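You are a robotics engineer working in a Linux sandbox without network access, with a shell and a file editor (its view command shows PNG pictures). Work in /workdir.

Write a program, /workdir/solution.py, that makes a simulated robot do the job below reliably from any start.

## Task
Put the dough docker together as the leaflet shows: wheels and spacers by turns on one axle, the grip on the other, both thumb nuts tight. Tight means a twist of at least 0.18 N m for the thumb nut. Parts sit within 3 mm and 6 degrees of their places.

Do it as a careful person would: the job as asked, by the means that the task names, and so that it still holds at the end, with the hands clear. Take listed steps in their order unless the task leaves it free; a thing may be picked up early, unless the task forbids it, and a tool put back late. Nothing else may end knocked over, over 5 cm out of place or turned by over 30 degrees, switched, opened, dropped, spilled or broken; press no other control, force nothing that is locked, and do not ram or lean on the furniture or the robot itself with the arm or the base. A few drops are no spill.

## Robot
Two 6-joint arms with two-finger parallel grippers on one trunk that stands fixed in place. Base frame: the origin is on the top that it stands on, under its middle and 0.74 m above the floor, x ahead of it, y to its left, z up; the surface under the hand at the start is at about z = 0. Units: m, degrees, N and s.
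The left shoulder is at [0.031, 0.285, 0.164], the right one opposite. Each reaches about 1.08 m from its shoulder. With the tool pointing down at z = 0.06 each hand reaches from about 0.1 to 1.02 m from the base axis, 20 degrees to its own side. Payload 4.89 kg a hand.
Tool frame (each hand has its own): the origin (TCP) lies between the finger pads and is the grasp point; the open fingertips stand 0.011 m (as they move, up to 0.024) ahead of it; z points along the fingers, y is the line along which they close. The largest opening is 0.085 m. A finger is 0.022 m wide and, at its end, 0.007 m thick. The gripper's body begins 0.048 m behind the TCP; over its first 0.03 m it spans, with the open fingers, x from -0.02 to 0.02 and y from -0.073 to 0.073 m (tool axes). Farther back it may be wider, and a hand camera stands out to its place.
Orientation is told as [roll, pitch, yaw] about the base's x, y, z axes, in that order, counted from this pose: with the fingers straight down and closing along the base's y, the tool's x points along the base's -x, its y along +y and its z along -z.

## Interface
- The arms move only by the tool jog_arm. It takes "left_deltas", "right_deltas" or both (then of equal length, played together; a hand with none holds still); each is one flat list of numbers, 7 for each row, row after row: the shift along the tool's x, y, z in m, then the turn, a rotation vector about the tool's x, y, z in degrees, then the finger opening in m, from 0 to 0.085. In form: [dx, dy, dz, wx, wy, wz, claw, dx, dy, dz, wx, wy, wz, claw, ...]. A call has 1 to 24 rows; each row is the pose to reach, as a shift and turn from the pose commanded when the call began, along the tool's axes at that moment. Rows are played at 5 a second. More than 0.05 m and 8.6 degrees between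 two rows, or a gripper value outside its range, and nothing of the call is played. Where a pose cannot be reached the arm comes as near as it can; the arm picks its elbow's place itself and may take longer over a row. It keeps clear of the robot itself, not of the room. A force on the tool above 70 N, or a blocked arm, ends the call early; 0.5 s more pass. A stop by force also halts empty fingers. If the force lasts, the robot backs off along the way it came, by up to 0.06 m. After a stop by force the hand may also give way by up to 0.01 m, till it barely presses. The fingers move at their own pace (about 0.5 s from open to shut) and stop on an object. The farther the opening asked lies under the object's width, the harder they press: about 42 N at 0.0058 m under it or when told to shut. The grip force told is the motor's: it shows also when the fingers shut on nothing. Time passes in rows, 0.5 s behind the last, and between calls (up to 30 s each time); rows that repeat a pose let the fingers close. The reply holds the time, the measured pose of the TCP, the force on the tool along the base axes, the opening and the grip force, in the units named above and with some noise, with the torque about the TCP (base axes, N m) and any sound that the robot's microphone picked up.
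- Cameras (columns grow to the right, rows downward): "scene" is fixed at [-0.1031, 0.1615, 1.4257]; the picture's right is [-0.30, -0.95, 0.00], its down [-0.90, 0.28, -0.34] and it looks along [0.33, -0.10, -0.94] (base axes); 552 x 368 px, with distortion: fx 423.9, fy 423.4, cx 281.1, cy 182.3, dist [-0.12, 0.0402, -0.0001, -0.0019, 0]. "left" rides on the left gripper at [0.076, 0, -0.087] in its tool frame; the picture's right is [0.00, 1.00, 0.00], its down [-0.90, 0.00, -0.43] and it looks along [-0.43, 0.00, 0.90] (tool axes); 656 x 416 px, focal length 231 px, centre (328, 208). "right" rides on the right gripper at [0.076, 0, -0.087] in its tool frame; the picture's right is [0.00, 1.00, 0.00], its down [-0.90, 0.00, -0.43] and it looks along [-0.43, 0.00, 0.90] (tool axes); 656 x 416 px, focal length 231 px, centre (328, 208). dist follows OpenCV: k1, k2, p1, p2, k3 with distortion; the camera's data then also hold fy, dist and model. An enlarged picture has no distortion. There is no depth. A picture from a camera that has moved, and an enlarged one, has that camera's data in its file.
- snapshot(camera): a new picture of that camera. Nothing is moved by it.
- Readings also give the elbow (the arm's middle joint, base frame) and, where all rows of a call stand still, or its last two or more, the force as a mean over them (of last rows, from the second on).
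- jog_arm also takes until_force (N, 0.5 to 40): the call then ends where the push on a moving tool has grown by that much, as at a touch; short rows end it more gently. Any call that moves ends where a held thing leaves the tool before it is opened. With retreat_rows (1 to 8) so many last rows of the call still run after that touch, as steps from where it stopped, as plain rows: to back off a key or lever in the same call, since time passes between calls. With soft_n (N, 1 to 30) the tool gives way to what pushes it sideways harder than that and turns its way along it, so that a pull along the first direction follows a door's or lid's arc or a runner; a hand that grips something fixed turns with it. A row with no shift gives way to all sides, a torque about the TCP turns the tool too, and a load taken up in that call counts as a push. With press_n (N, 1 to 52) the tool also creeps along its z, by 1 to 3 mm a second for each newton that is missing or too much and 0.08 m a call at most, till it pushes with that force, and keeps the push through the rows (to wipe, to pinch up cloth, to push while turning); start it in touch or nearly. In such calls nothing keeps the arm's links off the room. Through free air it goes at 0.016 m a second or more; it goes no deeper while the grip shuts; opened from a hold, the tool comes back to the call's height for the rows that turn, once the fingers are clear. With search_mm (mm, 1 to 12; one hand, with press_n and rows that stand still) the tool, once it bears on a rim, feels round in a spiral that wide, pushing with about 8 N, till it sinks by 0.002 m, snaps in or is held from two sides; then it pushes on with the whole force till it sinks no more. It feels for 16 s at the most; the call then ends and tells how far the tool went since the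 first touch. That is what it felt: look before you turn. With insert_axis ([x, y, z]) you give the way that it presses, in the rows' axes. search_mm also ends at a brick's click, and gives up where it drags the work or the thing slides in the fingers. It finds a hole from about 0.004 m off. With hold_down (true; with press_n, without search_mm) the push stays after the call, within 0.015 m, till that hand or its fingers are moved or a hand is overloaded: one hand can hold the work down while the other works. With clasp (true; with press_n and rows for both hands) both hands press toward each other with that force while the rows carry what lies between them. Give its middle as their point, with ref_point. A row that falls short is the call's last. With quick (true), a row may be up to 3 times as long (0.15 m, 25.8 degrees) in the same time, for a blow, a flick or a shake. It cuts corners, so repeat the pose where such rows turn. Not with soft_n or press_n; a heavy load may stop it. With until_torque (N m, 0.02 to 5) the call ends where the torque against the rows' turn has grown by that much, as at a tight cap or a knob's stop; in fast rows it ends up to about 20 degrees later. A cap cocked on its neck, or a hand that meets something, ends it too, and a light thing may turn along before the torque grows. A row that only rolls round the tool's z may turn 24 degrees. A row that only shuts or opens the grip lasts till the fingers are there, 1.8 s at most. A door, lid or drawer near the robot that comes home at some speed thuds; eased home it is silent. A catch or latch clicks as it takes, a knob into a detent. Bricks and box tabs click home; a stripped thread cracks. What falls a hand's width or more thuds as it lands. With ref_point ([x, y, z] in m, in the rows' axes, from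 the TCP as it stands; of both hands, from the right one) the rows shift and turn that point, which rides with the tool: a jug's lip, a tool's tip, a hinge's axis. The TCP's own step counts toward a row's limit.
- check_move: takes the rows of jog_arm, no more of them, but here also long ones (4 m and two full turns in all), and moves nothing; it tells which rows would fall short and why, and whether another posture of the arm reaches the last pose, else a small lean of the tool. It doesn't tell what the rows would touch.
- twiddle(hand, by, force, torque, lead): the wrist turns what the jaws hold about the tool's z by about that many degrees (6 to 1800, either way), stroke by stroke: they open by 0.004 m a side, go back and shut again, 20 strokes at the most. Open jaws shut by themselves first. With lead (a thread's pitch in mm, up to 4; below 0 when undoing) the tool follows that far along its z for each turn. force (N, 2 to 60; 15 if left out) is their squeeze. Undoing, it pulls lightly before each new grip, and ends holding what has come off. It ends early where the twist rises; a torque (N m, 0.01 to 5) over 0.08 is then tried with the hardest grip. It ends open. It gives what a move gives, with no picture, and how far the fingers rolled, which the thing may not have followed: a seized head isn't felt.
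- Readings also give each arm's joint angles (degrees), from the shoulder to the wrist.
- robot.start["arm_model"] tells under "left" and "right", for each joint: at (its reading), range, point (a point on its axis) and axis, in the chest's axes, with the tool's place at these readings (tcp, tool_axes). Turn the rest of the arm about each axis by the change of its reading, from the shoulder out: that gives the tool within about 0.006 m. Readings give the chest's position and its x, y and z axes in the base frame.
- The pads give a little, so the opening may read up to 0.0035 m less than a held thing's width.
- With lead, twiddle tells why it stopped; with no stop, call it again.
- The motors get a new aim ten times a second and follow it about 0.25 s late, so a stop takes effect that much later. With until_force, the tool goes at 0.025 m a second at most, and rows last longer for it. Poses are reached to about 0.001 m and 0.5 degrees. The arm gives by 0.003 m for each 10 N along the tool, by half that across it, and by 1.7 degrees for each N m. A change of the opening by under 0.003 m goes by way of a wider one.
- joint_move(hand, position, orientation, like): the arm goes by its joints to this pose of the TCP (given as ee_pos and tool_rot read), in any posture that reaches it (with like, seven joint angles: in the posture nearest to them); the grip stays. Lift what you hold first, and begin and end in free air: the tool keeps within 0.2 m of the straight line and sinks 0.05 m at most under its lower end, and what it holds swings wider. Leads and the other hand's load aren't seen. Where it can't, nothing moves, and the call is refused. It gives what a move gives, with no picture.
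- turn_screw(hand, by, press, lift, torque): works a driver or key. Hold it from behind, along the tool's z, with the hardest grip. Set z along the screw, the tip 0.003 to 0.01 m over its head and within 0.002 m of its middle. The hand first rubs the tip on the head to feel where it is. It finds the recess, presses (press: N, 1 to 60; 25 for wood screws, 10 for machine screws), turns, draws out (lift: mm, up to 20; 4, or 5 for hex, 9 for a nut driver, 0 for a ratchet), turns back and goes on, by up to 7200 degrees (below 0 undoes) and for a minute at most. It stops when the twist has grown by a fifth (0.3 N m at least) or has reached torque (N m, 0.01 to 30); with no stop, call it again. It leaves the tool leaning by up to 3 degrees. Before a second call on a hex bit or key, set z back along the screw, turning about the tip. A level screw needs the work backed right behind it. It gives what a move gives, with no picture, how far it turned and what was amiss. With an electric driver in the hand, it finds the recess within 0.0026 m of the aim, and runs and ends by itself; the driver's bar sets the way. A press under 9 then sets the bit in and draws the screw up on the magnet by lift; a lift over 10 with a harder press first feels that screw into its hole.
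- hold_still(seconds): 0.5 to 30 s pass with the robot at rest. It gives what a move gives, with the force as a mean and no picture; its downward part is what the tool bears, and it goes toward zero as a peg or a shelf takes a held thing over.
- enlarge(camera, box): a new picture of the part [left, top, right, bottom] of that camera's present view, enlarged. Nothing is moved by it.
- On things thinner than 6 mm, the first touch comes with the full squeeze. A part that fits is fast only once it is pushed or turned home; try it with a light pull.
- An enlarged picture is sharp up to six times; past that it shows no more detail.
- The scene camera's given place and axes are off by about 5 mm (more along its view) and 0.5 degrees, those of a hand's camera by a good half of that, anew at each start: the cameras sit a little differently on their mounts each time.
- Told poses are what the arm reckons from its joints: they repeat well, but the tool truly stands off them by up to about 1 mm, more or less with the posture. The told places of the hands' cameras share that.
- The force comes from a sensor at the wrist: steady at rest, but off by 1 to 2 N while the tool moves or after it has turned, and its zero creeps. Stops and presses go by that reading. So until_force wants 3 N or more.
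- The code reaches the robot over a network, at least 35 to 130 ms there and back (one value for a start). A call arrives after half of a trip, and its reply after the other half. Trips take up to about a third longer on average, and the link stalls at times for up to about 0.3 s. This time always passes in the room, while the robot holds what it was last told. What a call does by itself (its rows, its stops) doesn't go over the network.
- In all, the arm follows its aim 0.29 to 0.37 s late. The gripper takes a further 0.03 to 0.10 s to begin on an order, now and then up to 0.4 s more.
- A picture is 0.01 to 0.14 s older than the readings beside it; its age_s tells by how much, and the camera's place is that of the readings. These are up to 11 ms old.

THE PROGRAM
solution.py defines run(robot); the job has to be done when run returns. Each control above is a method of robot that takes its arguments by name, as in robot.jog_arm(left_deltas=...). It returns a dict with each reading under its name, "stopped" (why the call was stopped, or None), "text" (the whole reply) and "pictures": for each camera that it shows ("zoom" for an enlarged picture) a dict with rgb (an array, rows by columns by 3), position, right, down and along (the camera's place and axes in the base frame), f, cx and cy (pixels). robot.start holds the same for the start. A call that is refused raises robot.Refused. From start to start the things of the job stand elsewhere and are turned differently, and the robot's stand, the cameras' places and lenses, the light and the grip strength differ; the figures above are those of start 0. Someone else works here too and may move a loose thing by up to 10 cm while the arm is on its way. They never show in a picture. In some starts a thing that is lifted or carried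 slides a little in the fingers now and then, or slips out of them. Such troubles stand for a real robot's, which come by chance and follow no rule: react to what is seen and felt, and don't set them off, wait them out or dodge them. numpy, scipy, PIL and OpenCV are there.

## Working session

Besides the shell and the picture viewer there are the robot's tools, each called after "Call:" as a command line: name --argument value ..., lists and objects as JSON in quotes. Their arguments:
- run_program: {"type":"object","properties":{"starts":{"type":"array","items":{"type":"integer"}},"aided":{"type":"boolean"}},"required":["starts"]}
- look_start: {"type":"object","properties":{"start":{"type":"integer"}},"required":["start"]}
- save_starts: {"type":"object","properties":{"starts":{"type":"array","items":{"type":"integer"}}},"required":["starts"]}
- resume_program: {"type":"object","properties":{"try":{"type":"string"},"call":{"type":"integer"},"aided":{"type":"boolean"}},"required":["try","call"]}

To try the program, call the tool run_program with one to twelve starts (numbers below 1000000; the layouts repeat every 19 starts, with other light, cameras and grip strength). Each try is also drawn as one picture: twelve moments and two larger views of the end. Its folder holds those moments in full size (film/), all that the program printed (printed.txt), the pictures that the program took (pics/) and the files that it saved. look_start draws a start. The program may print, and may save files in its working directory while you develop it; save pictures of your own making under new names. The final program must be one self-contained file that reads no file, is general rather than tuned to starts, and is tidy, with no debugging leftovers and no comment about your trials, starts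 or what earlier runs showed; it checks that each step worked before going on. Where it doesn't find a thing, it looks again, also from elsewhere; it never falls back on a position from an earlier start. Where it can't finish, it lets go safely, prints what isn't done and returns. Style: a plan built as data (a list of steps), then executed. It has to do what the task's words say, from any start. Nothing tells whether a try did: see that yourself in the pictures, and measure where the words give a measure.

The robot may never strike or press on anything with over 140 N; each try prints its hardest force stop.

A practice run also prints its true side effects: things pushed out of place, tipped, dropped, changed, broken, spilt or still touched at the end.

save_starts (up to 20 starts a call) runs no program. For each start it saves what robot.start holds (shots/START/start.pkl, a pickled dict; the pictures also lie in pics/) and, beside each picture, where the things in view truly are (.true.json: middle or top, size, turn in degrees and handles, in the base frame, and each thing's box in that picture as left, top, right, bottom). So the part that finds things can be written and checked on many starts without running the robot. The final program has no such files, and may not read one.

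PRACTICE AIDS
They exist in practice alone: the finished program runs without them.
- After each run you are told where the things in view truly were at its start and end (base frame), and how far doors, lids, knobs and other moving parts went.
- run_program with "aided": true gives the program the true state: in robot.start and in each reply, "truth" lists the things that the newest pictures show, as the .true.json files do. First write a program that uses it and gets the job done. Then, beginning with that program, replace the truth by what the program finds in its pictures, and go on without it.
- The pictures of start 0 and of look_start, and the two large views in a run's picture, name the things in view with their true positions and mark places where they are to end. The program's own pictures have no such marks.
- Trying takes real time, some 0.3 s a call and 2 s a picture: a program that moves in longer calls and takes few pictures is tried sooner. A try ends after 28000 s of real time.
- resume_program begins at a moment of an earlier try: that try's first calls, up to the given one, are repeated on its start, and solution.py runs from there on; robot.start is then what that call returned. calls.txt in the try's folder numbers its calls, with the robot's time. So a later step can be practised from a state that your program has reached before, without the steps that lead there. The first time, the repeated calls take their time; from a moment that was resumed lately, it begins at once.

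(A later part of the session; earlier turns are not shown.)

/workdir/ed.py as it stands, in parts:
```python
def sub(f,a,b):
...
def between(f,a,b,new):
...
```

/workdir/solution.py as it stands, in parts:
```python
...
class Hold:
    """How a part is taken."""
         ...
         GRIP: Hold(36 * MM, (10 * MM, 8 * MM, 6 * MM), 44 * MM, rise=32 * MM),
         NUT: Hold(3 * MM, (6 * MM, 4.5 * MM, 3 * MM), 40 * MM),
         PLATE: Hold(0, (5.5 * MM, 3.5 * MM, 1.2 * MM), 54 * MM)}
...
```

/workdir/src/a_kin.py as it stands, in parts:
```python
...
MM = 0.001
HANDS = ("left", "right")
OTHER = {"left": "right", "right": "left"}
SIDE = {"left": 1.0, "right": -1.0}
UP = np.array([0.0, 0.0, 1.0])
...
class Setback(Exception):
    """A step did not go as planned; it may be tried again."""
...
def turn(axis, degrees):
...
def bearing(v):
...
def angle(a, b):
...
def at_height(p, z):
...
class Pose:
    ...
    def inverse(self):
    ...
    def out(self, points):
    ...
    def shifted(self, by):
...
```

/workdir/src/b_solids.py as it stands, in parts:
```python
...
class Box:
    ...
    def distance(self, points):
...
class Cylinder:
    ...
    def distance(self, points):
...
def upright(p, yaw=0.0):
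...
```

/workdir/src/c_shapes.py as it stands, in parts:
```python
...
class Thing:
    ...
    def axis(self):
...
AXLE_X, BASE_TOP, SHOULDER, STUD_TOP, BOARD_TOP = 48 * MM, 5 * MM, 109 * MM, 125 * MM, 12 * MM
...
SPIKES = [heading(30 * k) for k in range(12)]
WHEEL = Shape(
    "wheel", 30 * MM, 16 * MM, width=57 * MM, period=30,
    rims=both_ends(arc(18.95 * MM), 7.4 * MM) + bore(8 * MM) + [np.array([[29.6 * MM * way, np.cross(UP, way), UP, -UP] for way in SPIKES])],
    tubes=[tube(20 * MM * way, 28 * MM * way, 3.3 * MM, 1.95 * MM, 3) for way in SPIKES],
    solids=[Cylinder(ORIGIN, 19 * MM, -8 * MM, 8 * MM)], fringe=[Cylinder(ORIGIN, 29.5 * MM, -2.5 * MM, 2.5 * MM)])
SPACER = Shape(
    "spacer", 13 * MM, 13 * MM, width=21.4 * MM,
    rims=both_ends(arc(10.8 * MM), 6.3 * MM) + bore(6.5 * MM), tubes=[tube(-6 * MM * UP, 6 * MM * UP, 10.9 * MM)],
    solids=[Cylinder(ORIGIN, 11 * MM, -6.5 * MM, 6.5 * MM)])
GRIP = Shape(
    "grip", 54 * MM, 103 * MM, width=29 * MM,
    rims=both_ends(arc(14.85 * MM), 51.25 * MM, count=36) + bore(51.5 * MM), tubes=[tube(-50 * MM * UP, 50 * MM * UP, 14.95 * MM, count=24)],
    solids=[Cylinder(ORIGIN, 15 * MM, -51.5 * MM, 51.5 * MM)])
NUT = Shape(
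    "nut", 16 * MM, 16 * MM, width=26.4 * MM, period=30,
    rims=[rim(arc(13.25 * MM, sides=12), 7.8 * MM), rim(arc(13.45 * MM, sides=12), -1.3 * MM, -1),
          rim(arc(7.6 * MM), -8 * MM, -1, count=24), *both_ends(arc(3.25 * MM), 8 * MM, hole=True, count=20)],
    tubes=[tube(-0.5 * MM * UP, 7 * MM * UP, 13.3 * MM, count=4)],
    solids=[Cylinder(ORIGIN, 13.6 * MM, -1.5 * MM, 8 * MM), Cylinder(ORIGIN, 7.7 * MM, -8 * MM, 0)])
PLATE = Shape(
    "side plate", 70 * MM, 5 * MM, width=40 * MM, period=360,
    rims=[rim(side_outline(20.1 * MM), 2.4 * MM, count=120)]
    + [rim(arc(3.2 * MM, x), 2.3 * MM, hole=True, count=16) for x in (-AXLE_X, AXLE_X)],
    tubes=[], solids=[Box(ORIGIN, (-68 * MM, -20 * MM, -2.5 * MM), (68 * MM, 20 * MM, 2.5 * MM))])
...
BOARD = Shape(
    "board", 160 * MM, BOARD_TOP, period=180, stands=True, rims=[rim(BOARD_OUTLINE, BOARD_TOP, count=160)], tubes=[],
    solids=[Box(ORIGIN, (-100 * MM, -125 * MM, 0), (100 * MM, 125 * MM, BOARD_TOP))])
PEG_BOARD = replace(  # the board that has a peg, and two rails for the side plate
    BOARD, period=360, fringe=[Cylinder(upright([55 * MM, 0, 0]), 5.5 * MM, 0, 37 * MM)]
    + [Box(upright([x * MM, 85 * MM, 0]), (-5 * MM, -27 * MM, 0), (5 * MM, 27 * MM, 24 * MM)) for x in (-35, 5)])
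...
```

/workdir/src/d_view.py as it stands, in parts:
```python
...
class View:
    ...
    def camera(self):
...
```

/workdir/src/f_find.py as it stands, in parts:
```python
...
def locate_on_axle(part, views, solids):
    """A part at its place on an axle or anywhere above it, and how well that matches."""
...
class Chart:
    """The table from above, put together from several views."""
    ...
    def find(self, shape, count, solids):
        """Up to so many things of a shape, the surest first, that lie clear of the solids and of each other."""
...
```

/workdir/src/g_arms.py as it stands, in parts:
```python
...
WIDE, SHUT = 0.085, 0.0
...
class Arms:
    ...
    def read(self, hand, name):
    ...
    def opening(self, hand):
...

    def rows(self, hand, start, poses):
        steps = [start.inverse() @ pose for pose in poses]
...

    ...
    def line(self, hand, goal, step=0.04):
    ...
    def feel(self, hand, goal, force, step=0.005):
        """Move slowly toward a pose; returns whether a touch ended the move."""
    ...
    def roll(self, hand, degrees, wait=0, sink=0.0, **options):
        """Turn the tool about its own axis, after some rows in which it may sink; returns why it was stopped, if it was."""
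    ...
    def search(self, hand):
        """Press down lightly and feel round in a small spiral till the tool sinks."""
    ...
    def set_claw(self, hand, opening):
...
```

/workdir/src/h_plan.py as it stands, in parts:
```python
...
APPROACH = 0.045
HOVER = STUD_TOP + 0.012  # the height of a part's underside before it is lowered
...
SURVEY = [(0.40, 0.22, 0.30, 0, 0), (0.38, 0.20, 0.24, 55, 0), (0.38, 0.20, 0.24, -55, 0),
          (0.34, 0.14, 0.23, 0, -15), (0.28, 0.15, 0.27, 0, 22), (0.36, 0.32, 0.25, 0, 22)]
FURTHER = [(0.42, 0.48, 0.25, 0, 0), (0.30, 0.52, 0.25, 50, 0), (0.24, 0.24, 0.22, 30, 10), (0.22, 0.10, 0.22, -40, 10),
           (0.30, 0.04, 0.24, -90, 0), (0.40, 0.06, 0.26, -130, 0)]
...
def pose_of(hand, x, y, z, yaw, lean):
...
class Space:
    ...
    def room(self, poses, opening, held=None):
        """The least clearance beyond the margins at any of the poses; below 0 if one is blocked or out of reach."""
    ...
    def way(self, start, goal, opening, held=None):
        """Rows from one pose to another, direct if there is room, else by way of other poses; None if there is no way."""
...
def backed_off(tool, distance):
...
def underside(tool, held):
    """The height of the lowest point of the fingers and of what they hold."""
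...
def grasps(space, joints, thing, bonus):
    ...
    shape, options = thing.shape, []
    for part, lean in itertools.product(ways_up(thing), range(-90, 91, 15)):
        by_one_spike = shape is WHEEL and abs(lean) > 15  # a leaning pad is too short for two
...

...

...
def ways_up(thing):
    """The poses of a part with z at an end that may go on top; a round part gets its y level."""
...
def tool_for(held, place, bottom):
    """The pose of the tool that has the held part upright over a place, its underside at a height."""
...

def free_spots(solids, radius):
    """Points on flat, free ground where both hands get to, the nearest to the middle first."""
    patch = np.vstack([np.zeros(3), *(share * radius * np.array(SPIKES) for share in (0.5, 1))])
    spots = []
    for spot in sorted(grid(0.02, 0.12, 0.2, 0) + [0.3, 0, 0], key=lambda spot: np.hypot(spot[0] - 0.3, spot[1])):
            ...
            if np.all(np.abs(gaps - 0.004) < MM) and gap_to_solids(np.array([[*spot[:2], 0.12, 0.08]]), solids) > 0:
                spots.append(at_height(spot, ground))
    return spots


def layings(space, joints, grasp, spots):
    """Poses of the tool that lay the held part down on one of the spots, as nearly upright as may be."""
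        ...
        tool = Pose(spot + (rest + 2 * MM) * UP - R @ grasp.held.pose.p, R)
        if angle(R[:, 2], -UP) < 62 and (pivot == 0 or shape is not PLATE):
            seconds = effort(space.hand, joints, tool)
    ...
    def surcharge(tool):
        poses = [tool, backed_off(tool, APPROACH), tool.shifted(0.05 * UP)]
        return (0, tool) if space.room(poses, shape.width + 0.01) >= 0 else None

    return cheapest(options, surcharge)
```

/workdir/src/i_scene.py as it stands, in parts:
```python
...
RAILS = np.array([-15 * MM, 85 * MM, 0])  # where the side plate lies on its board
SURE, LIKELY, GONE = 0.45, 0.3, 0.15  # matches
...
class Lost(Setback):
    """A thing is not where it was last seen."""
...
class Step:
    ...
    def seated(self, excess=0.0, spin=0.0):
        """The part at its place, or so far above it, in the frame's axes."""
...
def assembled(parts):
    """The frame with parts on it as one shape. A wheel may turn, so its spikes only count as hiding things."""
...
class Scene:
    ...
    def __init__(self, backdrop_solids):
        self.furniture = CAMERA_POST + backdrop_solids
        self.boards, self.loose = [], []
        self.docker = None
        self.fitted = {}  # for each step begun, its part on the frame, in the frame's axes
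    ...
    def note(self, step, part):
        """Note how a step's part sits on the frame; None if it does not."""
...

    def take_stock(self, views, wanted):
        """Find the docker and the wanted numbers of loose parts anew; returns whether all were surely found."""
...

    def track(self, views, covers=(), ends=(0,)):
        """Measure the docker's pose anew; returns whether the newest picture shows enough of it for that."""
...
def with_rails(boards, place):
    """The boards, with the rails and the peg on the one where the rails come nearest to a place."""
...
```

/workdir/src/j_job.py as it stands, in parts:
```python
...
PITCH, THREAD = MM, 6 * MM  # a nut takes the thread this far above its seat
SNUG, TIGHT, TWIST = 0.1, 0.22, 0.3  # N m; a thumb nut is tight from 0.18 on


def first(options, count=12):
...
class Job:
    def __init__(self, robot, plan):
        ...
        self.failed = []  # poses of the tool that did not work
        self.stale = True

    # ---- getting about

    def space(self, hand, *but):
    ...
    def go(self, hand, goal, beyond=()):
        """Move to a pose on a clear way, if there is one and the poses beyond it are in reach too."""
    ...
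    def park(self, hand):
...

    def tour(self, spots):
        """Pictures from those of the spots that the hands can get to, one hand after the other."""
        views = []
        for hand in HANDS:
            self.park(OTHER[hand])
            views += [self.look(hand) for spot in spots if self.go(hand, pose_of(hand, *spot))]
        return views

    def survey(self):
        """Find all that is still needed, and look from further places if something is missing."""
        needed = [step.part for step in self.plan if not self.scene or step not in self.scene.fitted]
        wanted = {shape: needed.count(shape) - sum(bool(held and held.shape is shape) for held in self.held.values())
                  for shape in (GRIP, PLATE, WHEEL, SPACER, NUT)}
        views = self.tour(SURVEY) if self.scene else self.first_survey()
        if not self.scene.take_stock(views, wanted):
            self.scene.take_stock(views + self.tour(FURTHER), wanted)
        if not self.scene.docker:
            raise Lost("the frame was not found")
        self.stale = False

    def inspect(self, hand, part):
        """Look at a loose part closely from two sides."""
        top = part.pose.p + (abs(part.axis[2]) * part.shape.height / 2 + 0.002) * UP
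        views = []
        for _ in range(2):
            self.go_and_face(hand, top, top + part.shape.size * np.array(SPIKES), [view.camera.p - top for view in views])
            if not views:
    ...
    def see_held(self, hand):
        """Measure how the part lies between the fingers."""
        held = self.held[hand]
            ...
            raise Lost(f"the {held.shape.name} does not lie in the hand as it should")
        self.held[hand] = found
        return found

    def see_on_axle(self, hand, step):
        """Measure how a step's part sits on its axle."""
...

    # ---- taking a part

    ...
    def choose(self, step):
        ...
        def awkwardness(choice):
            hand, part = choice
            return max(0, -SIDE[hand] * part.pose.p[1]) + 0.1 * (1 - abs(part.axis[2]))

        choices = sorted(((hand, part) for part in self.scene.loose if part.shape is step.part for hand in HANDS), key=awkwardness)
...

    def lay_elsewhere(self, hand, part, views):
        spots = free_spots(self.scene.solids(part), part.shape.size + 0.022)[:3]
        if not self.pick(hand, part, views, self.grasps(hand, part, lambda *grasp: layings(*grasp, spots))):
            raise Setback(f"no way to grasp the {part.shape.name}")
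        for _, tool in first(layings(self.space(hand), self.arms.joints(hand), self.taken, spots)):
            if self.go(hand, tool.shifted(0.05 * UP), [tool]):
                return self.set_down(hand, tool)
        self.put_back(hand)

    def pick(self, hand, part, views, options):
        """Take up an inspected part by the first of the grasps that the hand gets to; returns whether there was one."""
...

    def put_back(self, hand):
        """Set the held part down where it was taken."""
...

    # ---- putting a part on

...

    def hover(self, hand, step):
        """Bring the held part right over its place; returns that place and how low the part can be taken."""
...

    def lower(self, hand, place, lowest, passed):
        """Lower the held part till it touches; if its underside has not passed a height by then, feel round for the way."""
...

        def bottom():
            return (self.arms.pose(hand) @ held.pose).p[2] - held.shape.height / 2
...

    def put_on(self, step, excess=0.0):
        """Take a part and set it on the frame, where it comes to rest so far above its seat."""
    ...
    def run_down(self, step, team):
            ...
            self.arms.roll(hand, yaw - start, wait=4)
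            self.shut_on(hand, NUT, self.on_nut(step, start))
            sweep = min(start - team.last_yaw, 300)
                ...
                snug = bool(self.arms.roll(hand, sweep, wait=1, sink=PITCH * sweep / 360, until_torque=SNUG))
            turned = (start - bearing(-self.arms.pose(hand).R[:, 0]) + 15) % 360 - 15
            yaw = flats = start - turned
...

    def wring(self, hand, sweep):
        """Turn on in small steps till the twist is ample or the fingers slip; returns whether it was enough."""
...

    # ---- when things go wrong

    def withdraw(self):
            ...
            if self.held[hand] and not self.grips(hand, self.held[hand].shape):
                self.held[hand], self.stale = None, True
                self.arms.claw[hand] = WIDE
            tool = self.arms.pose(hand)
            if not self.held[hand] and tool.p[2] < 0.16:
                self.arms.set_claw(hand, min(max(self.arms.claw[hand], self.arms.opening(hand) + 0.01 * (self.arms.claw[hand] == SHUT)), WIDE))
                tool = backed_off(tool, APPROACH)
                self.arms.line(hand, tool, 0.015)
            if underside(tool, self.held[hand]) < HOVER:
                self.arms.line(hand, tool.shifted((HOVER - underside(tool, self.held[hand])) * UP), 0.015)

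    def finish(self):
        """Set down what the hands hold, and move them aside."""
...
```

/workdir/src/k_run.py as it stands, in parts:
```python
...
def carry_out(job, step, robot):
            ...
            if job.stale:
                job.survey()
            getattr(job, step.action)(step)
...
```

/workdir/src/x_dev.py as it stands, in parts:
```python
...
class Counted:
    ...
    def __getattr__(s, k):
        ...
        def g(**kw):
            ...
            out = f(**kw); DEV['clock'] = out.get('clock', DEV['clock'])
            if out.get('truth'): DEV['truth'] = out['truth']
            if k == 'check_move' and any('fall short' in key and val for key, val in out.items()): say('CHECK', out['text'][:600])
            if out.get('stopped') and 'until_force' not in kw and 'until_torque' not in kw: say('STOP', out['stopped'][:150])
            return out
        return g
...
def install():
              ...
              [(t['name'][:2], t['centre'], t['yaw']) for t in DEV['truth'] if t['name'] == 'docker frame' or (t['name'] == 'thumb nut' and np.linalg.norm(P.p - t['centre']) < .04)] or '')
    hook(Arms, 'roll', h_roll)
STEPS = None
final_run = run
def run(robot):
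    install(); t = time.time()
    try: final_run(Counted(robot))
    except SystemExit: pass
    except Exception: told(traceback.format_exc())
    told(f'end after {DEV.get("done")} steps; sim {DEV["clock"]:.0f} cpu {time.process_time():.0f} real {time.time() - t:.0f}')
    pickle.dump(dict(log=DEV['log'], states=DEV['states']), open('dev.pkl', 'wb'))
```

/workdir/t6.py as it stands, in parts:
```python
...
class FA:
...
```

```bash
cd /workdir && cat > /tmp/e1.py <<'EOF'
from ed import *
J='j_job'
sub(J,'''SNUG, TIGHT, TWIST = 0.1, 0.22, 0.3  # N m; a thumb nut is tight from 0.18 on
''','''SNUG, TIGHT, TWIST = 0.15, 0.21, 0.28  # N m; a thumb nut is tight from 0.18 on
DRIFT = 0.003  # N m by which the wrist's sensor may be off for each degree that it has rolled
''')
sub(J,'''        self.stale = True

    # ---- getting about''','''        self.stale = True
        self.chance = np.random.default_rng(0)

    # ---- getting about''')
between(J,'    def tour(self, spots):','    def inspect(self, hand, part):','''    def tour(self, spots):
        """Pictures from near those of the spots that the hands can get to, never twice the same."""
        views = []
        for hand in HANDS:
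            self.park(OTHER[hand])
            poses = [pose_of(hand, *(spot + self.chance.uniform(-1, 1, 5) * (0.02, 0.02, 0.01, 12, 4))) for spot in spots]
            views += [self.look(hand) for pose in poses if self.go(hand, pose)]
        return views

    def survey(self, step):
        """Find all that is still needed; if something is missing, look from further places and on the frame itself."""
        needed = [other.part for other in self.plan if not self.scene or other not in self.scene.fitted]
        wanted = {shape: needed.count(shape) - sum(bool(held and held.shape is shape) for held in self.held.values())
                  for shape in (GRIP, PLATE, WHEEL, SPACER, NUT)}
        views = self.tour(SURVEY) if self.scene else self.first_survey()
        if not self.scene.take_stock(views, wanted):
            self.scene.take_stock(views + self.tour(FURTHER), wanted)
        if not self.scene.docker:
            raise Lost("the frame was not found")
        self.stale = False
        if self.taken and step not in self.scene.fitted and self.scene.count(step.part) < wanted[step.part]:
            hand = max(HANDS, key=lambda hand: SIDE[hand] * self.scene.place(step).p[1])
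            self.park(OTHER[hand])
            self.sits_on_axle(hand, step)

''')
between(J,'    def see_on_axle(self, hand, step):','    # ---- taking a part','''    def sits_on_axle(self, hand, step):
        """Note how a step's part sits on its axle; returns whether it is there."""
        self.scene.note(step, None)
        views = []
        for _ in range(3):
            part, tool = Thing(step.part, self.scene.docker.pose @ step.seated().pose), self.arms.pose(hand)
            top = part.pose.p + (step.part.height / 2 + 0.002) * UP
            if views or angle(tool.R[:, 2], -UP) > 20 or np.linalg.norm((tool.p - top)[:2]) > 0.04:
                self.go_and_face(hand, top, top + step.part.width / 2 * np.array(SPIKES), [UP] + [view.camera.p - top for view in views])
            views.append(self.look_at_docker(hand, step))
            self.scene.track(views, part.solids())
            found, score = locate_on_axle(Thing(step.part, self.scene.docker.pose @ step.seated().pose), views, self.scene.solids())
            if score > SURE:
                local = self.scene.docker.pose.inverse() @ found.pose
                self.scene.note(step, step.seated(local.p[2] - step.seated().pose.p[2], bearing(local.R[:, 0]) if step.part is NUT else 0))
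                return True
        return False

    def see_on_axle(self, hand, step):
        if not self.sits_on_axle(hand, step):
            raise Lost(f"the {step.part.name} is not on the frame")

''')
sub(J,'''            return max(0, -SIDE[hand] * part.pose.p[1]) + 0.1 * (1 - abs(part.axis[2]))
''','''            return max(0, -SIDE[hand] * part.pose.p[1]) + 0.1 * (1 - abs(part.axis[2])) + (part in self.scene.doubtful)
''')
between(J,'    def lay_elsewhere(self, hand, part, views):','    def pick(self','''    def lay_elsewhere(self, hand, part, views):
        spots = free_spots(self.scene.solids(part), part.shape)
        if not self.pick(hand, part, views, self.grasps(hand, part, lambda *grasp: layings(*grasp, spots))):
            raise Setback(f"no way to grasp the {part.shape.name}")
        if not self.lay_down(hand, spots):
            self.put_back(hand)

''')
between(J,'    def put_back(self, hand):','    # ---- putting a part on','''    def lay_down(self, hand, spots):
        """Set the held part down on one of the spots; returns whether there was a way."""
        for _, tool in first(layings(self.space(hand), self.arms.joints(hand), self.taken, spots)):
            if self.go(hand, tool.shifted(0.05 * UP), [tool]):
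                self.set_down(hand, tool)
                return True
        return False

    def put_back(self, hand):
        """Set the held part down where it was taken, or else on free ground."""
        tool, lift = self.taken.tool, self.taken.lift
        if self.go(hand, tool.shifted(lift[-1])):
            self.arms.line(hand, tool.shifted(lift[0]), 0.015)
            self.set_down(hand, tool)
        elif not self.lay_down(hand, free_spots(self.scene.solids(), self.held[hand].shape)):
            raise Setback(f"no place to set the {self.held[hand].shape.name} down")

''')
between(J,'    def hover(self, hand, step):','    def lower(self','''    def go_over_place(self, hand, step):
        for place, lowest in self.setting(hand, step):
            if self.go(hand, tool_for(self.held[hand], place, HOVER), [tool_for(self.held[hand], place, lowest)]):
                return place, lowest
        raise Setback(f"no way to bring the {step.part.name} over its place")

    def hover(self, hand, step):
        """Bring the held part right over its place; returns that place and how low the part can be taken."""
        place, _ = self.setting(hand, step)[0]
        view = self.see_docker(hand, step, tool_for(self.held[hand], place, HOVER))
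        for _ in range(3):
            place, lowest = self.go_over_place(hand, step)
            if self.see_held(hand):
                break
        self.scene.track([view, self.look_at_docker(hand, step)])
        seen = self.scene.place(step)
        return seen if step.part is PLATE else Pose(seen.p, place.R), lowest

''')
sub(J,'''        """Measure how the part lies between the fingers."""''','''        """Measure how the part lies between the fingers; returns whether that is about as expected."""''')
sub(J,'''        self.held[hand] = found
        return found
''','''        self.held[hand] = found
        return np.linalg.norm(found.pose.p - held.pose.p) < 3 * MM and angle(found.axis, held.axis) < 6
''')
between(J,'        def bottom():','    def put_on(self','''        def caught():
            return self.grips(hand, held.shape) and (self.arms.pose(hand) @ held.pose).p[2] - held.shape.height / 2 > passed

        for height in (HOVER - 4 * MM, STUD_TOP + 2 * MM):
            self.arms.line(hand, tool_for(held, place, height))
        self.arms.feel(hand, tool_for(held, place, lowest - MM), 5, np.clip((STUD_TOP - lowest) / 20, MM, 3 * MM))
        if caught():
            self.arms.search(hand)
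        if caught():
            raise Setback(f"the {held.shape.name} does not go on")

''')
between(J,'            self.shut_on(hand, NUT, self.on_nut(step, start))','            turned = ','''            zero, sweep = self.arms.twist(hand), min(start - team.last_yaw, 300)
            self.shut_on(hand, NUT, self.on_nut(step, start))
            if snug:
                tight, snug = self.wring(hand, sweep, zero), False
            else:
                snug = self.spin(hand, sweep)
''')
between(J,'    def wring(self, hand, sweep):','    # ---- when things go wrong','''    def spin(self, hand, sweep):
        """Turn a nut fast, in parts too short for the sensor to drift far; returns whether it came snug."""
        count = int(np.ceil(sweep / 100))
        part = sweep / count
        return any(self.arms.roll(hand, part, wait=1, sink=PITCH * part / 360, until_torque=SNUG) for _ in range(count))

    def wring(self, hand, sweep, zero):
        """Turn a nut on in small steps till the twist is ample, unless it runs free; returns whether it is tight."""
        most = 0
        for turned in range(3, int(min(sweep, 60)), 3):
            self.arms.roll(hand, 3)
            most = max(most, self.arms.twist(hand) - zero - DRIFT * turned)
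            if most > TWIST or (turned > 6 and most < SNUG / 3):
                break
        return most > TIGHT

''')
sub(J,'''                self.arms.set_claw(hand, min(max(self.arms.claw[hand], self.arms.opening(hand) + 0.01 * (self.arms.claw[hand] == SHUT)), WIDE))
''','''                if self.arms.claw[hand] == SHUT:
                    self.arms.set_claw(hand, min(self.arms.opening(hand) + 0.01, WIDE))
''')
sub(J,'''                self.held[hand], self.stale = None, True
                self.arms.claw[hand] = WIDE
''','''                self.held[hand], self.stale = None, True
''')
sub('g_arms','''    def rows(self, hand, start, poses):''','''    def twist(self, hand):
        """The torque on the tool about the upright."""
        return self.read(hand, "ft_torque")[2]

    def rows(self, hand, start, poses):''')
sub('k_run','job.survey()','job.survey(step)')
sub('h_plan','''def free_spots(solids, radius):
    """Points on flat, free ground where both hands get to, the nearest to the middle first."""
    patch = np.vstack([np.zeros(3), *(share * radius * np.array(SPIKES) for share in (0.5, 1))])
''','''def free_spots(solids, shape):
    """A few points near the middle where a part can lie on flat, free ground."""
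    patch = np.vstack([np.zeros(3), *(share * (shape.size + 0.022) * np.array(SPIKES) for share in (0.5, 1))])
''')
sub('h_plan','''                spots.append(at_height(spot, ground))
    return spots
''','''                spots.append(at_height(spot, ground))
    return spots[:9:3]
''')
sub('h_plan','''itertools.product(ways_up(thing), range(-90, 91, 15)):''','''itertools.product(ways_up(thing), range(-180, 180, 15) if shape is NUT else range(-90, 91, 15)):''')
S='i_scene'
sub(S,'''        self.boards, self.loose = [], []
''','''        self.boards, self.loose, self.doubtful = [], [], []
''')
between(S,'    def take_stock(self','    def track(self','''    def count(self, shape):
        """How many loose parts of a shape are surely known."""
        return sum(part.shape is shape and part not in self.doubtful for part in self.loose)

    def take_stock(self, views, wanted):
        """Find the docker and the wanted numbers of loose parts anew; returns whether all were surely found."""
        chart, solids = Chart(views, self.furniture), list(self.furniture)
        docker = assembled(self.fitted.values())
        found, sure, self.doubtful = {}, True, []
        for shape, count in {BOARD: 2, docker: 1, **wanted}.items():
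            matches = chart.find(shape, count, solids) if count else []
            found[shape] = [thing for thing, _ in matches]
            self.doubtful += [thing for thing, score in matches if score < SURE]
            sure &= sum(score >= SURE for _, score in matches) == count
            solids += [solid for thing in found[shape] if shape is not BOARD for solid in thing.solids()]
        rails = [board.pose.out(RAILS) for board in self.boards if board.shape is PEG_BOARD] + [plate.pose.p for plate in found[PLATE]]
        self.boards = with_rails(found[BOARD], rails[0]) if rails and found[BOARD] else found[BOARD]
        self.docker = next(iter(found[docker]), self.docker)
        self.loose = [part for shape in wanted for part in found[shape]]
        return sure

''')
EOF
python3 /tmp/e1.py 2>&1 || (cp /tmp/e1.py . && python3 e1.py); ./mk.sh dev; cat ed.py; cat dv.py; cat t6.py; grep -h -i "side effect\|dropped" -r runs/014*/*.txt | head
```

```text
2115 solution.py
def sub(f,a,b):
    f='/workdir/src/'+f+'.py'; s=open(f).read(); assert s.count(a)==1,(f,a,s.count(a)); open(f,'w').write(s.replace(a,b))
def between(f,a,b,new):
    f='/workdir/src/'+f+'.py'; s=open(f).read(); assert s.count(a)==1,(a,s.count(a)); i=s.index(a); j=s.index(b,i+len(a)) if b else len(s); open(f,'w').write(s[:i]+new+s[j:])
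import pickle,sys,time,glob,json
for f in sorted(glob.glob('/workdir/src/[a-x]_*.py')): exec(compile(open(f).read(),f,'exec'))
np.set_printoptions(suppress=True,linewidth=170,precision=2)
def cam_axes(pic): return Rot.from_matrix(np.array([pic['right'],pic['down'],pic['along']]).T).as_matrix()
def mkview(s,mount=CAMERA_MOUNT):
    return View(s['pic'],Pose(s['pose'][0],cam_axes(s['pic'])@CAMERA_MOUNT.R.T),mount,s['opening'])
def draw(view,things,solids=(),scale=1,crop=None,text=''):
    im=cv2.resize(view.rgb[:,:,::-1],None,fx=scale,fy=scale,interpolation=cv2.INTER_CUBIC)
    for t in things:
        _,px,n=view.outline(t,solids)
        for p in px: cv2.circle(im,tuple(np.round(((p+.5)*scale-.5)*16).astype(int).tolist()),14,(0,255,0),-1,cv2.LINE_AA,4)
    if crop is not None:
        c=(view.project(things[0].pose.p if crop is True else crop)+.5)*scale; r=things[0].shape.size*1.35/view.grain(things[0].pose.p)*scale
        k=320/(2*r); im=cv2.warpAffine(im,np.array([[k,0,160-k*c[0]],[0,k,160-k*c[1]]]),(320,320),flags=cv2.INTER_CUBIC if k>1 else cv2.INTER_AREA)
    cv2.putText(im,text,(3,14),0,.45,(0,255,255)); return im
def sheet(ims,cols,out='tmp/m1.png'):
    ims=list(ims)
    while len(ims)%cols: ims.append(ims[0]*0)
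    cv2.imwrite(out,np.vstack([np.hstack(ims[k:k+cols]) for k in range(0,len(ims),cols)]))
def load(run, tags=('survey','cal')):
    S=pickle.load(open(run+'/views.pkl','rb')); out={}
    for s in S:
        if s['pic']['rgb'].ndim<3: s['pic']['rgb']=cv2.imdecode(s['pic']['rgb'],1)
    for h in HANDS:
        mine=[s for s in S if s['hand']==h]
        cal=[s for s in mine if s['tag'] in tags]
        off=np.mean([s['pic']['position']-s['pose'][0]-cam_axes(s['pic'])@CAMERA_MOUNT.R.T@CAMERA_MOUNT.p for s in (cal or mine)],axis=0) if mine else 0
        for s in mine:
            R=cam_axes(s['pic'])@CAMERA_MOUNT.R.T
            s['view']=View(s['pic'],Pose(s['pic']['position']-off-R@CAMERA_MOUNT.p,R),CAMERA_MOUNT,s['opening'])
        if cal:
            m,pts=calibrate([s['view'] for s in cal]); out[h]=(m,pts)
            for s in mine: s['view'].mount=m
    return S,out
NAMES={'spiked wheel':WHEEL,'spacer':SPACER,'thumb nut':NUT,'wooden grip':GRIP,'side plate':PLATE,'docker frame':FRAME,'drying board':BOARD}
def from_truth(T):
    out=[]
    for t in T:
        sh=NAMES.get(t['name'])
        if sh is None: continue
        c=np.array(t['centre'],float)
        if sh in (FRAME,BOARD): c[2]=0
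        th=Thing(sh,upright(c,t['yaw'])); th.tilt=t['tilt']; out.append(th)
    return out
def truth_of(start): return json.load(open(f'/workdir/shots/{start%19}/pics/000_scene.true.json'))
def leaflet_solids(T):
    L=[t for t in T if 'leaflet' in t['name']][0]
    P=upright(at_height(L['centre'],0),L['yaw']+90)
    slope=np.degrees(np.arctan2(.265,.193))
    return [Box(P@Pose(np.array([-.0965,0,0]),turn([0,1,0],-slope)),(0,-.21,-.1),(.33,.21,0)),Box(P,(.0965,-2,0),(1,2,2))]
def true_world(T):
    things=from_truth(T)
    boards=[t for t in things if t.shape is BOARD]
    for b in boards:
        if b.pose.p[1]<0: b.shape=PEG_BOARD
        b.pose=b.pose@upright([0,0,0],0)
    return things
import os
def cached(run):
    f='/workdir/tmp/'+run.replace('/','_')+'.cal'
    if os.path.exists(f):
        c=pickle.load(open(f,'rb')); S,_=load(run,tags=())
        for h in HANDS:
            cal=[s for s in S if s['hand']==h]
            for s in cal: s['view'].mount=Pose(*c[h][0])
        return S,{h:(Pose(*c[h][0]),c[h][1]) for h in HANDS}
    S,c=load(run); pickle.dump({h:((m.p,m.R),p) for h,(m,p) in c.items()},open(f,'wb')); return S,c
RUNS=['runs/011_start38']+sorted(glob.glob('runs/012_*'))
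from dv import *
# offline: choose / grasps / settings on surveyed layouts
class FA:
    def __init__(s): s.q={h:joints_for(h,pose_of(h,*PARKS[0])) for h in HANDS}; s.claw={h:WIDE for h in HANDS}
    def joints(s,h): return s.q[h]
    def pose(s,h): return forward(h,s.q[h])
def world(n):
    T=truth_of(n)['things']; sc=Scene(leaflet_solids(T)); W=from_truth(T)
    for t in W:
        if t.tilt>5 and t.tilt<170:
            if t.shape is GRIP: t.pose=Pose(t.pose.p,turn(UP,90)@t.pose.R@turn([0,1,0],90))
            elif t.shape is WHEEL:
                b=min([w for w in W if w.shape is BOARD],key=lambda w:np.linalg.norm(w.pose.p-t.pose.p)); l=b.pose.into(t.pose.p)[:2]/[.1,.125]; k=np.argmax(abs(l)); out=b.pose.R[:,k]*np.sign(l[k])
                t.pose=Pose(t.pose.p,turn(np.cross(UP,out),t.tilt)@t.pose.R)
            else: t.pose=Pose(t.pose.p+.0005*UP,turn(UP,90 if t.tilt>80 else 154 if t.shape is SPACER else 0)@t.pose.R@turn([0,1,0],t.tilt))
    sc.docker=[t for t in W if t.shape is FRAME][0]; sc.loose=[t for t in W if not t.shape.stands]
    sc.boards=with_rails([t for t in W if t.shape is BOARD],[t for t in W if t.shape is PLATE][0].pose.p)
    return sc
if __name__=='__main__':
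  for n in eval(sys.argv[1]):
    job=Job.__new__(Job); job.arms=FA(); job.scene=world(n); job.failed=[]; job.held=dict.fromkeys(HANDS); out=[]; t=time.time()
    for step in build_plan():
        if not any(t.shape is step.part for t in job.scene.loose): continue
        h,part=job.choose(step); g=next(job.grasps_for(h,part,step),None); pre=''
        if not g:
            spots=free_spots(job.scene.solids(part),part.shape.size+.022)[:3]
            g0=next(job.grasps(h,part,lambda *g: layings(*g,spots)),None)
            if g0:
                _,tool=next(layings(job.space_when_parked(h,part),job.arms.joints(h),g0,spots)); pre=f'RELAY{h[0]} {part.pose.p[:2]*1000} v{angle(g0.tool.R[:,2],-UP):.0f} '
                part.pose=(tool@g0.held.pose).shifted(-.002*UP); h,part=job.choose(step); g=next(job.grasps_for(h,part,step),None)
        job.scene.loose.remove(part)
        if g:
            sp=job.space_when_parked(h); c2,(pl,low)=next(settings(sp,job.arms.joints(h),g.held,job.scene.place(step),step.seat)); l,v=angle(g.held.axis,-UP),angle(g.tool.R[:,2],-UP)
            out.append(pre+f"{part.shape.name[:2]}{h[0].upper()}"+(f" l{l:.0f} v{v:.0f} d{(low-step.seat)*1000:.0f} x{g.held.pose.p[0]*1000:.0f}" if l+v>1 else '')+(' narrow' if g.opening<HOLDS[part.shape].opening else ''))
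        else: out.append(pre+f'{part.shape.name} NONE {part.pose.p*1000}')
        job.scene.note(step,step.seated())
        if 0: out.append('roll '+'/'.join(str(np.subtract(*longest_roll(job.space_when_parked(hh),at_height(job.scene.place(step).p,.143),.036))) for hh in HANDS))
    print(n,' | '.join(out),f'{time.time()-t:.0f}s',flush=True)
```

```bash
cd /workdir && python3 - <<'EOF'
from ed import *
sub('j_job','''                self.arms.line(hand, tool.shifted((HOVER - underside(tool, self.held[hand])) * UP), 0.015)
''','''                self.arms.line(hand, tool.shifted((HOVER - underside(tool, self.held[hand])) * UP), 0.015)
            self.arms.claw[hand] = SHUT if self.held[hand] else WIDE
''')
EOF
sed -i 's/free_spots(job.scene.solids(part),part.shape.size+.022)\[:3\]/free_spots(job.scene.solids(part),part.shape)/' t6.py
cat > t12.py <<'EOF'
from t6 import *
# offline: dropped parts in odd poses
rng=np.random.default_rng(int(sys.argv[1])); kind=sys.argv[2]
for n in range(int(sys.argv[3])):
    job=Job.__new__(Job); job.arms=FA(); job.scene=sc=world(int(rng.integers(19))); job.failed=[]; job.held=dict.fromkeys(HANDS); t=time.time()
    shape,tilt,z={'nu':(NUT,180,.008),'ns':(NUT,90,.0134),'n6':(NUT,55,.0118),'pl':(PLATE,0,.0025),'sp':(SPACER,90,.011),'gr':(GRIP,90,.015),'wh':(WHEEL,0,.008)}[kind]
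    plan=build_plan(); step=[s for s in plan if s.part is shape][-1]
    for s in plan[:plan.index(step)]:
        sc.note(s,s.seated()); sc.loose.remove(next(p for p in sc.loose if p.shape is s.part))
    sc.loose=[p for p in sc.loose if p.shape is not shape]
    while True:
        xy=np.array([rng.uniform(.15,.42),rng.uniform(-.25,.25),0]); R=turn(UP,rng.uniform(0,360))@turn([0,1,0],tilt)
        pts=np.array([[x,y,0] for x in np.linspace(-.068,.068,7) for y in (-.02,0,.02)]) if shape is PLATE else np.array([[x,y,0] for x in np.linspace(-.052,.052,7) for y in (-.015,0,.015)]) if shape is GRIP else np.array(SPIKES)*shape.size
        pts=pts@turn(UP,bearing(R[:,2] if shape is GRIP else R[:,0])).T
        ok=[g for g in (0,.012) if np.all(np.abs(np.min([s.distance(xy+pts+(g+.002)*UP) for s in sc.solids()],axis=0)-.002)<1e-4)]
        if ok: break
    part=Thing(shape,Pose(xy+(ok[0]+z)*UP,R)); sc.loose.append(part); out=f'{part.pose.p*1000} '
    for k in range(4):
        h,part=job.choose(step); g=next(job.grasps_for(h,part,step),None)
        if g: out+=f'OK {h} l{angle(g.held.axis,-UP):.0f} v{angle(g.tool.R[:,2],-UP):.0f}'; break
        spots=free_spots(sc.solids(part),shape)
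        g0=next(job.grasps(h,part,lambda *g: layings(*g,spots)),None)
        if not g0: out+='NONE'; break
        _,tool=next(layings(job.space_when_parked(h,part),job.arms.joints(h),g0,spots)); part.pose=(tool@g0.held.pose).shifted(-.002*UP)
        out+=f'relay v{angle(g0.tool.R[:,2],-UP):.0f}->v{angle(tool.R[:,2],-UP):.0f} tilt {angle(part.axis,UP):.0f}; '
    print(kind,out,f'{time.time()-t:.0f}s',flush=True)
EOF
(timeout 280 python3 t12.py 1 nu 6; timeout 250 python3 t12.py 1 pl 10) > tmp/a.txt 2>&1 & (timeout 280 python3 t12.py 1 ns 8; timeout 250 python3 t12.py 2 n6 8) > tmp/b.txt 2>&1; wait; cat tmp/a.txt tmp/b.txt
```

```text
Traceback (most recent call last):
  File "/workdir/t12.py", line 9, in <module>
    sc.note(s,s.seated()); sc.loose.remove(next(p for p in sc.loose if p.shape is s.part))
                                           ~~~~^^^^^^^^^^^^^^^^^^^^^^^^^^^^^^^^^^^^^^^^^^
StopIteration
Traceback (most recent call last):
  File "/workdir/t12.py", line 9, in <module>
    sc.note(s,s.seated()); sc.loose.remove(next(p for p in sc.loose if p.shape is s.part))
                                           ~~~~^^^^^^^^^^^^^^^^^^^^^^^^^^^^^^^^^^^^^^^^^^
StopIteration
Traceback (most recent call last):
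  File "/workdir/t12.py", line 9, in <module>
    sc.note(s,s.seated()); sc.loose.remove(next(p for p in sc.loose if p.shape is s.part))
                                           ~~~~^^^^^^^^^^^^^^^^^^^^^^^^^^^^^^^^^^^^^^^^^^
StopIteration
n6 [ 301.81 -174.97   23.8 ] NONE 2s
n6 [330.71 -38.61  11.8 ] OK right l15 v41 1s
n6 [334.43 -54.19  23.8 ] OK right l0 v55 1s
n6 [359.4  -90.93  23.8 ] OK right l0 v55 1s
n6 [ 337.31 -196.4    23.8 ] NONE 2s
Traceback (most recent call last):
  File "/workdir/t12.py", line 9, in <module>
    sc.note(s,s.seated()); sc.loose.remove(next(p for p in sc.loose if p.shape is s.part))
                                           ~~~~^^^^^^^^^^^^^^^^^^^^^^^^^^^^^^^^^^^^^^^^^^
StopIteration
```

```bash
cd /workdir && sed -i 's/sc.loose.remove(next(p for p in sc.loose if p.shape is s.part))/sc.loose=[p for p in sc.loose if p.shape is not s.part]/' t12.py
(timeout 280 python3 t12.py 1 nu 8; timeout 250 python3 t12.py 1 pl 14) > tmp/a.txt 2>&1 & (timeout 280 python3 t12.py 1 ns 14; timeout 250 python3 t12.py 2 n6 14) > tmp/b.txt 2>&1; wait; cat tmp/a.txt tmp/b.txt; cat src/b_solids.py | sed -n 75,151p
```

```text
nu [260.48  24.8    8.  ] NONE 3s
nu [353.45  19.07   8.  ] relay v0->v60 tilt 120; relay v30->v60 tilt 30; OK left l0 v30 10s
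nu [ 258.84 -148.27   20.  ] relay v0->v60 tilt 120; relay v15->v45 tilt 60; OK left l0 v60 10s
nu [ 352.6 -109.8   20. ] relay v0->v60 tilt 120; relay v15->v45 tilt 60; OK left l0 v60 11s
nu [409.65 112.39   8.  ] relay v0->v60 tilt 120; relay v45->v45 tilt 30; OK left l0 v30 10s
nu [359.7  56.5   8. ] relay v0->v60 tilt 120; relay v60->v30 tilt 30; OK right l0 v30 10s
nu [323.16 176.32  20.  ] relay v0->v60 tilt 120; relay v45->v45 tilt 30; OK left l0 v30 8s
nu [287.94 126.52   8.  ] NONE 3s
pl [260.48  24.8    2.5 ] NONE 1s
pl [186.19 -48.44   2.5 ] NONE 1s
pl [380.21  46.47   2.5 ] OK left l0 v0 0s
pl [367.36 231.84  14.5 ] OK left l0 v0 0s
pl [156.61  86.73   2.5 ] OK left l0 v0 0s
pl [ 151.57 -118.75    2.5 ] OK right l0 v0 0s
pl [183.6 116.8   2.5] OK left l0 v0 0s
pl [367.63  65.16   2.5 ] OK left l0 v0 0s
pl [157.15 -26.59   2.5 ] OK right l0 v0 0s
pl [332.17  35.28   2.5 ] OK left l0 v0 0s
pl [ 162.42 -162.58    2.5 ] OK right l0 v0 0s
pl [265.96  92.6    2.5 ] OK left l0 v0 0s
pl [ 155.36 -209.07    2.5 ] NONE 1s
pl [ 275.8  -203.96   14.5 ] NONE 1s
ns [260.48  24.8   13.4 ] relay v47->v21 tilt 33; OK left l0 v33 7s
ns [353.45  19.07  13.4 ] relay v47->v21 tilt 33; OK left l15 v21 10s
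ns [ 258.84 -148.27   25.4 ] relay v21->v47 tilt 33; OK left l15 v22 5s
ns [ 352.6 -109.8   25.4] OK right l30 v61 2s
ns [409.65 112.39  13.4 ] relay v47->v21 tilt 33; OK left l0 v33 7s
ns [359.7  56.5  13.4] relay v47->v21 tilt 33; OK right l0 v33 8s
ns [323.16 176.32  25.4 ] OK left l30 v61 3s
ns [287.94 126.52  13.4 ] OK left l30 v61 2s
ns [334.49 143.55  13.4 ] OK left l30 v61 2s
ns [ 277.42 -112.98   25.4 ] relay v47->v21 tilt 33; OK left l0 v33 9s
ns [344.38 167.78  13.4 ] relay v47->v21 tilt 33; OK left l0 v33 6s
ns [208.11  69.67  13.4 ] relay v15->v33 tilt 61; OK left l30 v32 5s
ns [190.64  -8.89  13.4 ] OK right l30 v61 2s
ns [264.13  44.75  13.4 ] relay v33->v33 tilt 33; OK right l0 v33 5s
n6 [ 301.81 -174.97   23.8 ] NONE 1s
n6 [330.71 -38.61  11.8 ] OK right l15 v41 1s
n6 [334.43 -54.19  23.8 ] OK right l0 v55 0s
n6 [359.4  -90.93  23.8 ] OK right l0 v55 0s
n6 [ 337.31 -196.4    23.8 ] NONE 1s
n6 [204.52 192.22  11.8 ] OK left l0 v55 0s
n6 [390.9   56.86  11.8 ] OK left l0 v55 0s
n6 [284.48  96.26  11.8 ] NONE 2s
n6 [ 208.38 -199.65   23.8 ] OK right l0 v55 0s
n6 [375.5  -57.45  23.8 ] OK right l15 v41 1s
n6 [356.79 -46.4   11.8 ] OK right l0 v55 1s
n6 [ 196.38 -159.4    11.8 ] relay v15->v24 tilt 27; OK right l0 v27 3s
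n6 [155.38 166.5   11.8 ] OK left l0 v55 1s
n6 [271.66  -5.75  11.8 ] OK right l0 v55 1s
]


def fingertip(opening):
    """How far the fingertips stand ahead of the TCP; they move on an arc."""
    link = 0.057
    return 0.024 - link * (1 - np.sqrt(1 - (opening / 2 / link - 0.1) ** 2))


def finger_boxes(tool, opening):
    """The gripper as its own camera sees it, with a small margin."""
    inner, tip = opening / 2 - 0.0015, fingertip(opening) + 0.0015
    boxes = [Box(tool, (-0.021, -0.075, -0.11), (0.021, 0.075, -0.051))]
    for x, y0, y1, z0, z1 in ((0.0125, inner, inner + 0.01, tip - 0.04, tip),
                              (0.0125, inner + 0.005, inner + 0.018, tip - 0.04, tip - 0.003),
                              (0.02, inner, 0.075, -0.06, tip - 0.036),
                              (0.02, min(inner, 0.008), 0.075, -0.06, -0.03)):
        boxes += [Box(tool, (-x, y0, z0), (x, y1, z1)), Box(tool, (-x, -y1, z0), (x, -y0, z1))]
    return boxes


@cache
def finger_balls(opening):
    """Balls (x, y, z, radius) in the tool's axes that fill the two finger ends."""
    inner, tip = opening / 2, fingertip(opening)
    rows = [(x, inner + y, tip - z, 0.0035) for x in (-0.0075, 0, 0.0075)
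            for y, z in ((0.0035, 0.0035), (0.0105, 0.009), (0.0035, 0.014), (0.011, 0.02), (0.0035, 0.028))]
    rows += [(x, inner + y, tip - 0.001, 0.001) for x in (-0.01, 0.01) for y in (0.001, 0.006)]
    return np.array([(x, s * y, z, r) for x, y, z, r in rows for s in (-1, 1)])


@cache
def hand_balls(opening):
    """Balls in the tool's axes that fill the hand behind the finger ends, with its camera."""
    inner, tip = opening / 2, fingertip(opening)
    pairs = [(0, inner + 0.014, tip - 0.046, 0.016), (0, inner / 2 + 0.037, -0.047, 0.016),
             (0, 0.051, -0.072, 0.019), (0, 0.02, -0.069, 0.022), (0, 0.025, -0.097, 0.022),
             (0.082, 0.008, -0.102, 0.022)]
    singles = [(0, 0, -0.125, 0.04), (-0.038, 0, -0.095, 0.02), (-0.038, 0, -0.115, 0.02), (0.052, 0, -0.118, 0.014),
               (0, 0, -0.165, 0.045), (0, 0, -0.21, 0.045), (0, 0, -0.258, 0.046)]
    return np.array([(x, s * y, z, r) for x, y, z, r in pairs for s in (-1, 1)] + singles)


def placed(pose, balls):
    return np.column_stack([pose.out(balls[:, :3]), balls[:, 3]])


def arm_balls(hand, q):
    """Balls that fill the arm: its foot with the upper arm, and the links from the elbow to the wrist."""
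    elbow, wrist, centre, _ = arm_points(hand, q)
    base, (ahead, inward) = ARM_BASE[hand], arm_plane(hand, q[0])

    def row(a, b, count, radius):
        return np.column_stack([np.linspace(a, b, count), np.full(count, radius)])

    bend, cap = wrist + WRIST_SIDE * inward, base + 0.187 * inward - 0.036 * UP
    near = [row(at_height(base, 0.03), base, 3, 0.07), row(base + 0.07 * inward, base + 0.14 * inward, 2, 0.07),
            row(base + 0.138 * inward, elbow + 0.138 * inward, 9, 0.054),
            row(cap - 0.025 * ahead, cap + 0.025 * ahead, 3, 0.03)]
    far = [row(elbow, elbow + 0.14 * inward, 3, 0.068), row(elbow, wrist, 9, 0.046),
           row(wrist - 0.01 * inward, bend, 4, 0.048), row(bend - 0.15 * (centre - bend), centre, 3, 0.048)]
    return np.vstack(near), np.vstack(far)


def whole_arm(hand, q):
    return np.vstack([*arm_balls(hand, q), placed(forward(hand, q), np.vstack([hand_balls(0.085), finger_balls(0.085)]))])


def gap_to_solids(balls, solids, most=0.03):
    """The least distance between balls and solids, up to most."""
    centres, radii = (np.array(column) for column in zip(*(solid.ball for solid in solids)))
    near = cdist(centres, balls[:, :3]) - radii[:, None] - balls[:, 3] < most
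    return min([most] + [(solids[k].distance(balls[near[k], :3]) - balls[near[k], 3]).min() for k in np.flatnonzero(near.any(axis=1))])


def gap_to_balls(a, b):
    return (cdist(a[:, :3], b[:, :3]) - a[:, None, 3] - b[None, :, 3]).min()
```

```bash
cd /workdir && python3 - <<'EOF'
from ed import *
sub('h_plan','NUT: Hold(3 * MM, (6 * MM, 4.5 * MM, 3 * MM), 40 * MM)','NUT: Hold(3 * MM, (6 * MM, 4.5 * MM, 3 * MM, MM), 40 * MM)')
sub('x_dev','''    hook(Arms, 'roll', h_roll)
''','''    hook(Arms, 'roll', h_roll)
    def h_wring(ok, job, hand, sweep, zero):
        say('WRUNG', ok, f'{job.arms.twist(hand) - zero:.2f}')
        if OVER and ok and DEV['done'] == 10 and sweep > 120 and int(job.arms.robot.start['left_ee_pos'][0] * 1e4) % 3 == 0:
            out = []
            for _ in range(20):
                job.arms.roll(hand, 3); out.append(round(job.arms.twist(hand) - zero, 2))
                out += [v for k, v in job.arms.readings.items() if 'sound' in k or 'hear' in k]
            told('OVER', *out)
    hook(Job, 'wring', h_wring)
OVER = True
''')
sub('x_dev',"            if out.get('truth'): DEV['truth'] = out['truth']\n","            if out.get('truth'): DEV['truth'] = out['truth']\n            for key in out:\n                if 'sound' in key or 'hear' in key or 'microph' in key: say('SOUND', key, out[key])\n")
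EOF
./mk.sh dev; python3 -m pyflakes solution.py 2>&1 | head; timeout 200 python3 t12.py 1 nu 5
```

```text
2128 solution.py
python3.13: No module named pyflakes
nu [260.48  24.8    8.  ] relay v30->v30 tilt 120; relay v60->v30 tilt 30; OK left l0 v30 11s
nu [353.45  19.07   8.  ] relay v30->v30 tilt 120; relay v0->v60 tilt 60; OK left l30 v30 15s
nu [ 258.84 -148.27   20.  ] relay v30->v30 tilt 120; relay v30->v60 tilt 30; OK left l0 v30 10s
nu [ 352.6 -109.8   20. ] relay v30->v30 tilt 120; relay v41->v36 tilt 66; OK left l90 v24 17s
nu [409.65 112.39   8.  ] relay v30->v30 tilt 120; relay v45->v45 tilt 30; OK left l0 v30 10s
```

```bash
cd /workdir && python3 - <<'EOF'
from ed import *
sub('h_plan','''        if angle(R[:, 2], -UP) < 62 and (pivot == 0 or shape is not PLATE):''','''        if angle(R[:, 2], -UP) < 62 and (pivot == 0 or shape is not PLATE) and (tilt < 100 or shape is not NUT):''')
EOF
./mk.sh dev; timeout 200 python3 t12.py 1 nu 6
```

```text
2128 solution.py
nu [260.48  24.8    8.  ] NONE 4s
nu [353.45  19.07   8.  ] NONE 6s
nu [ 258.84 -148.27   20.  ] NONE 5s
nu [ 352.6 -109.8   20. ] NONE 7s
nu [409.65 112.39   8.  ] NONE 6s
nu [359.7  56.5   8. ] NONE 6s
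```

```bash
cd /workdir && python3 - <<'EOF'
from ed import *
sub('h_plan','''        poses = [tool, backed_off(tool, APPROACH), tool.shifted(0.05 * UP)]
        return (0, tool) if space.room(poses, shape.width + 0.01) >= 0 else None
''','''        for fall in (0, 3 * MM):
            pose = tool.shifted(fall * UP)
            if space.room([pose, backed_off(pose, APPROACH), pose.shifted(0.05 * UP)], shape.width + 0.01) >= 0:
                return 500 * fall, pose
        return None
''')
EOF
./mk.sh dev; timeout 200 python3 t12.py 1 nu 6
```

```text
2131 solution.py
nu [260.48  24.8    8.  ] relay v30->v60 tilt 90; relay v15->v45 tilt 30; OK left l0 v30 13s
nu [353.45  19.07   8.  ] relay v30->v60 tilt 90; relay v30->v30 tilt 30; OK left l0 v30 17s
nu [ 258.84 -148.27   20.  ] relay v30->v60 tilt 90; relay v15->v45 tilt 30; OK left l0 v30 13s
nu [ 352.6 -109.8   20. ] relay v30->v60 tilt 90; relay v52->v33 tilt 41; OK right l0 v41 17s
nu [409.65 112.39   8.  ] relay v30->v60 tilt 90; relay v45->v45 tilt 0; OK left l0 v0 15s
nu [359.7  56.5   8. ] relay v30->v60 tilt 90; OK right l30 v60 8s
```

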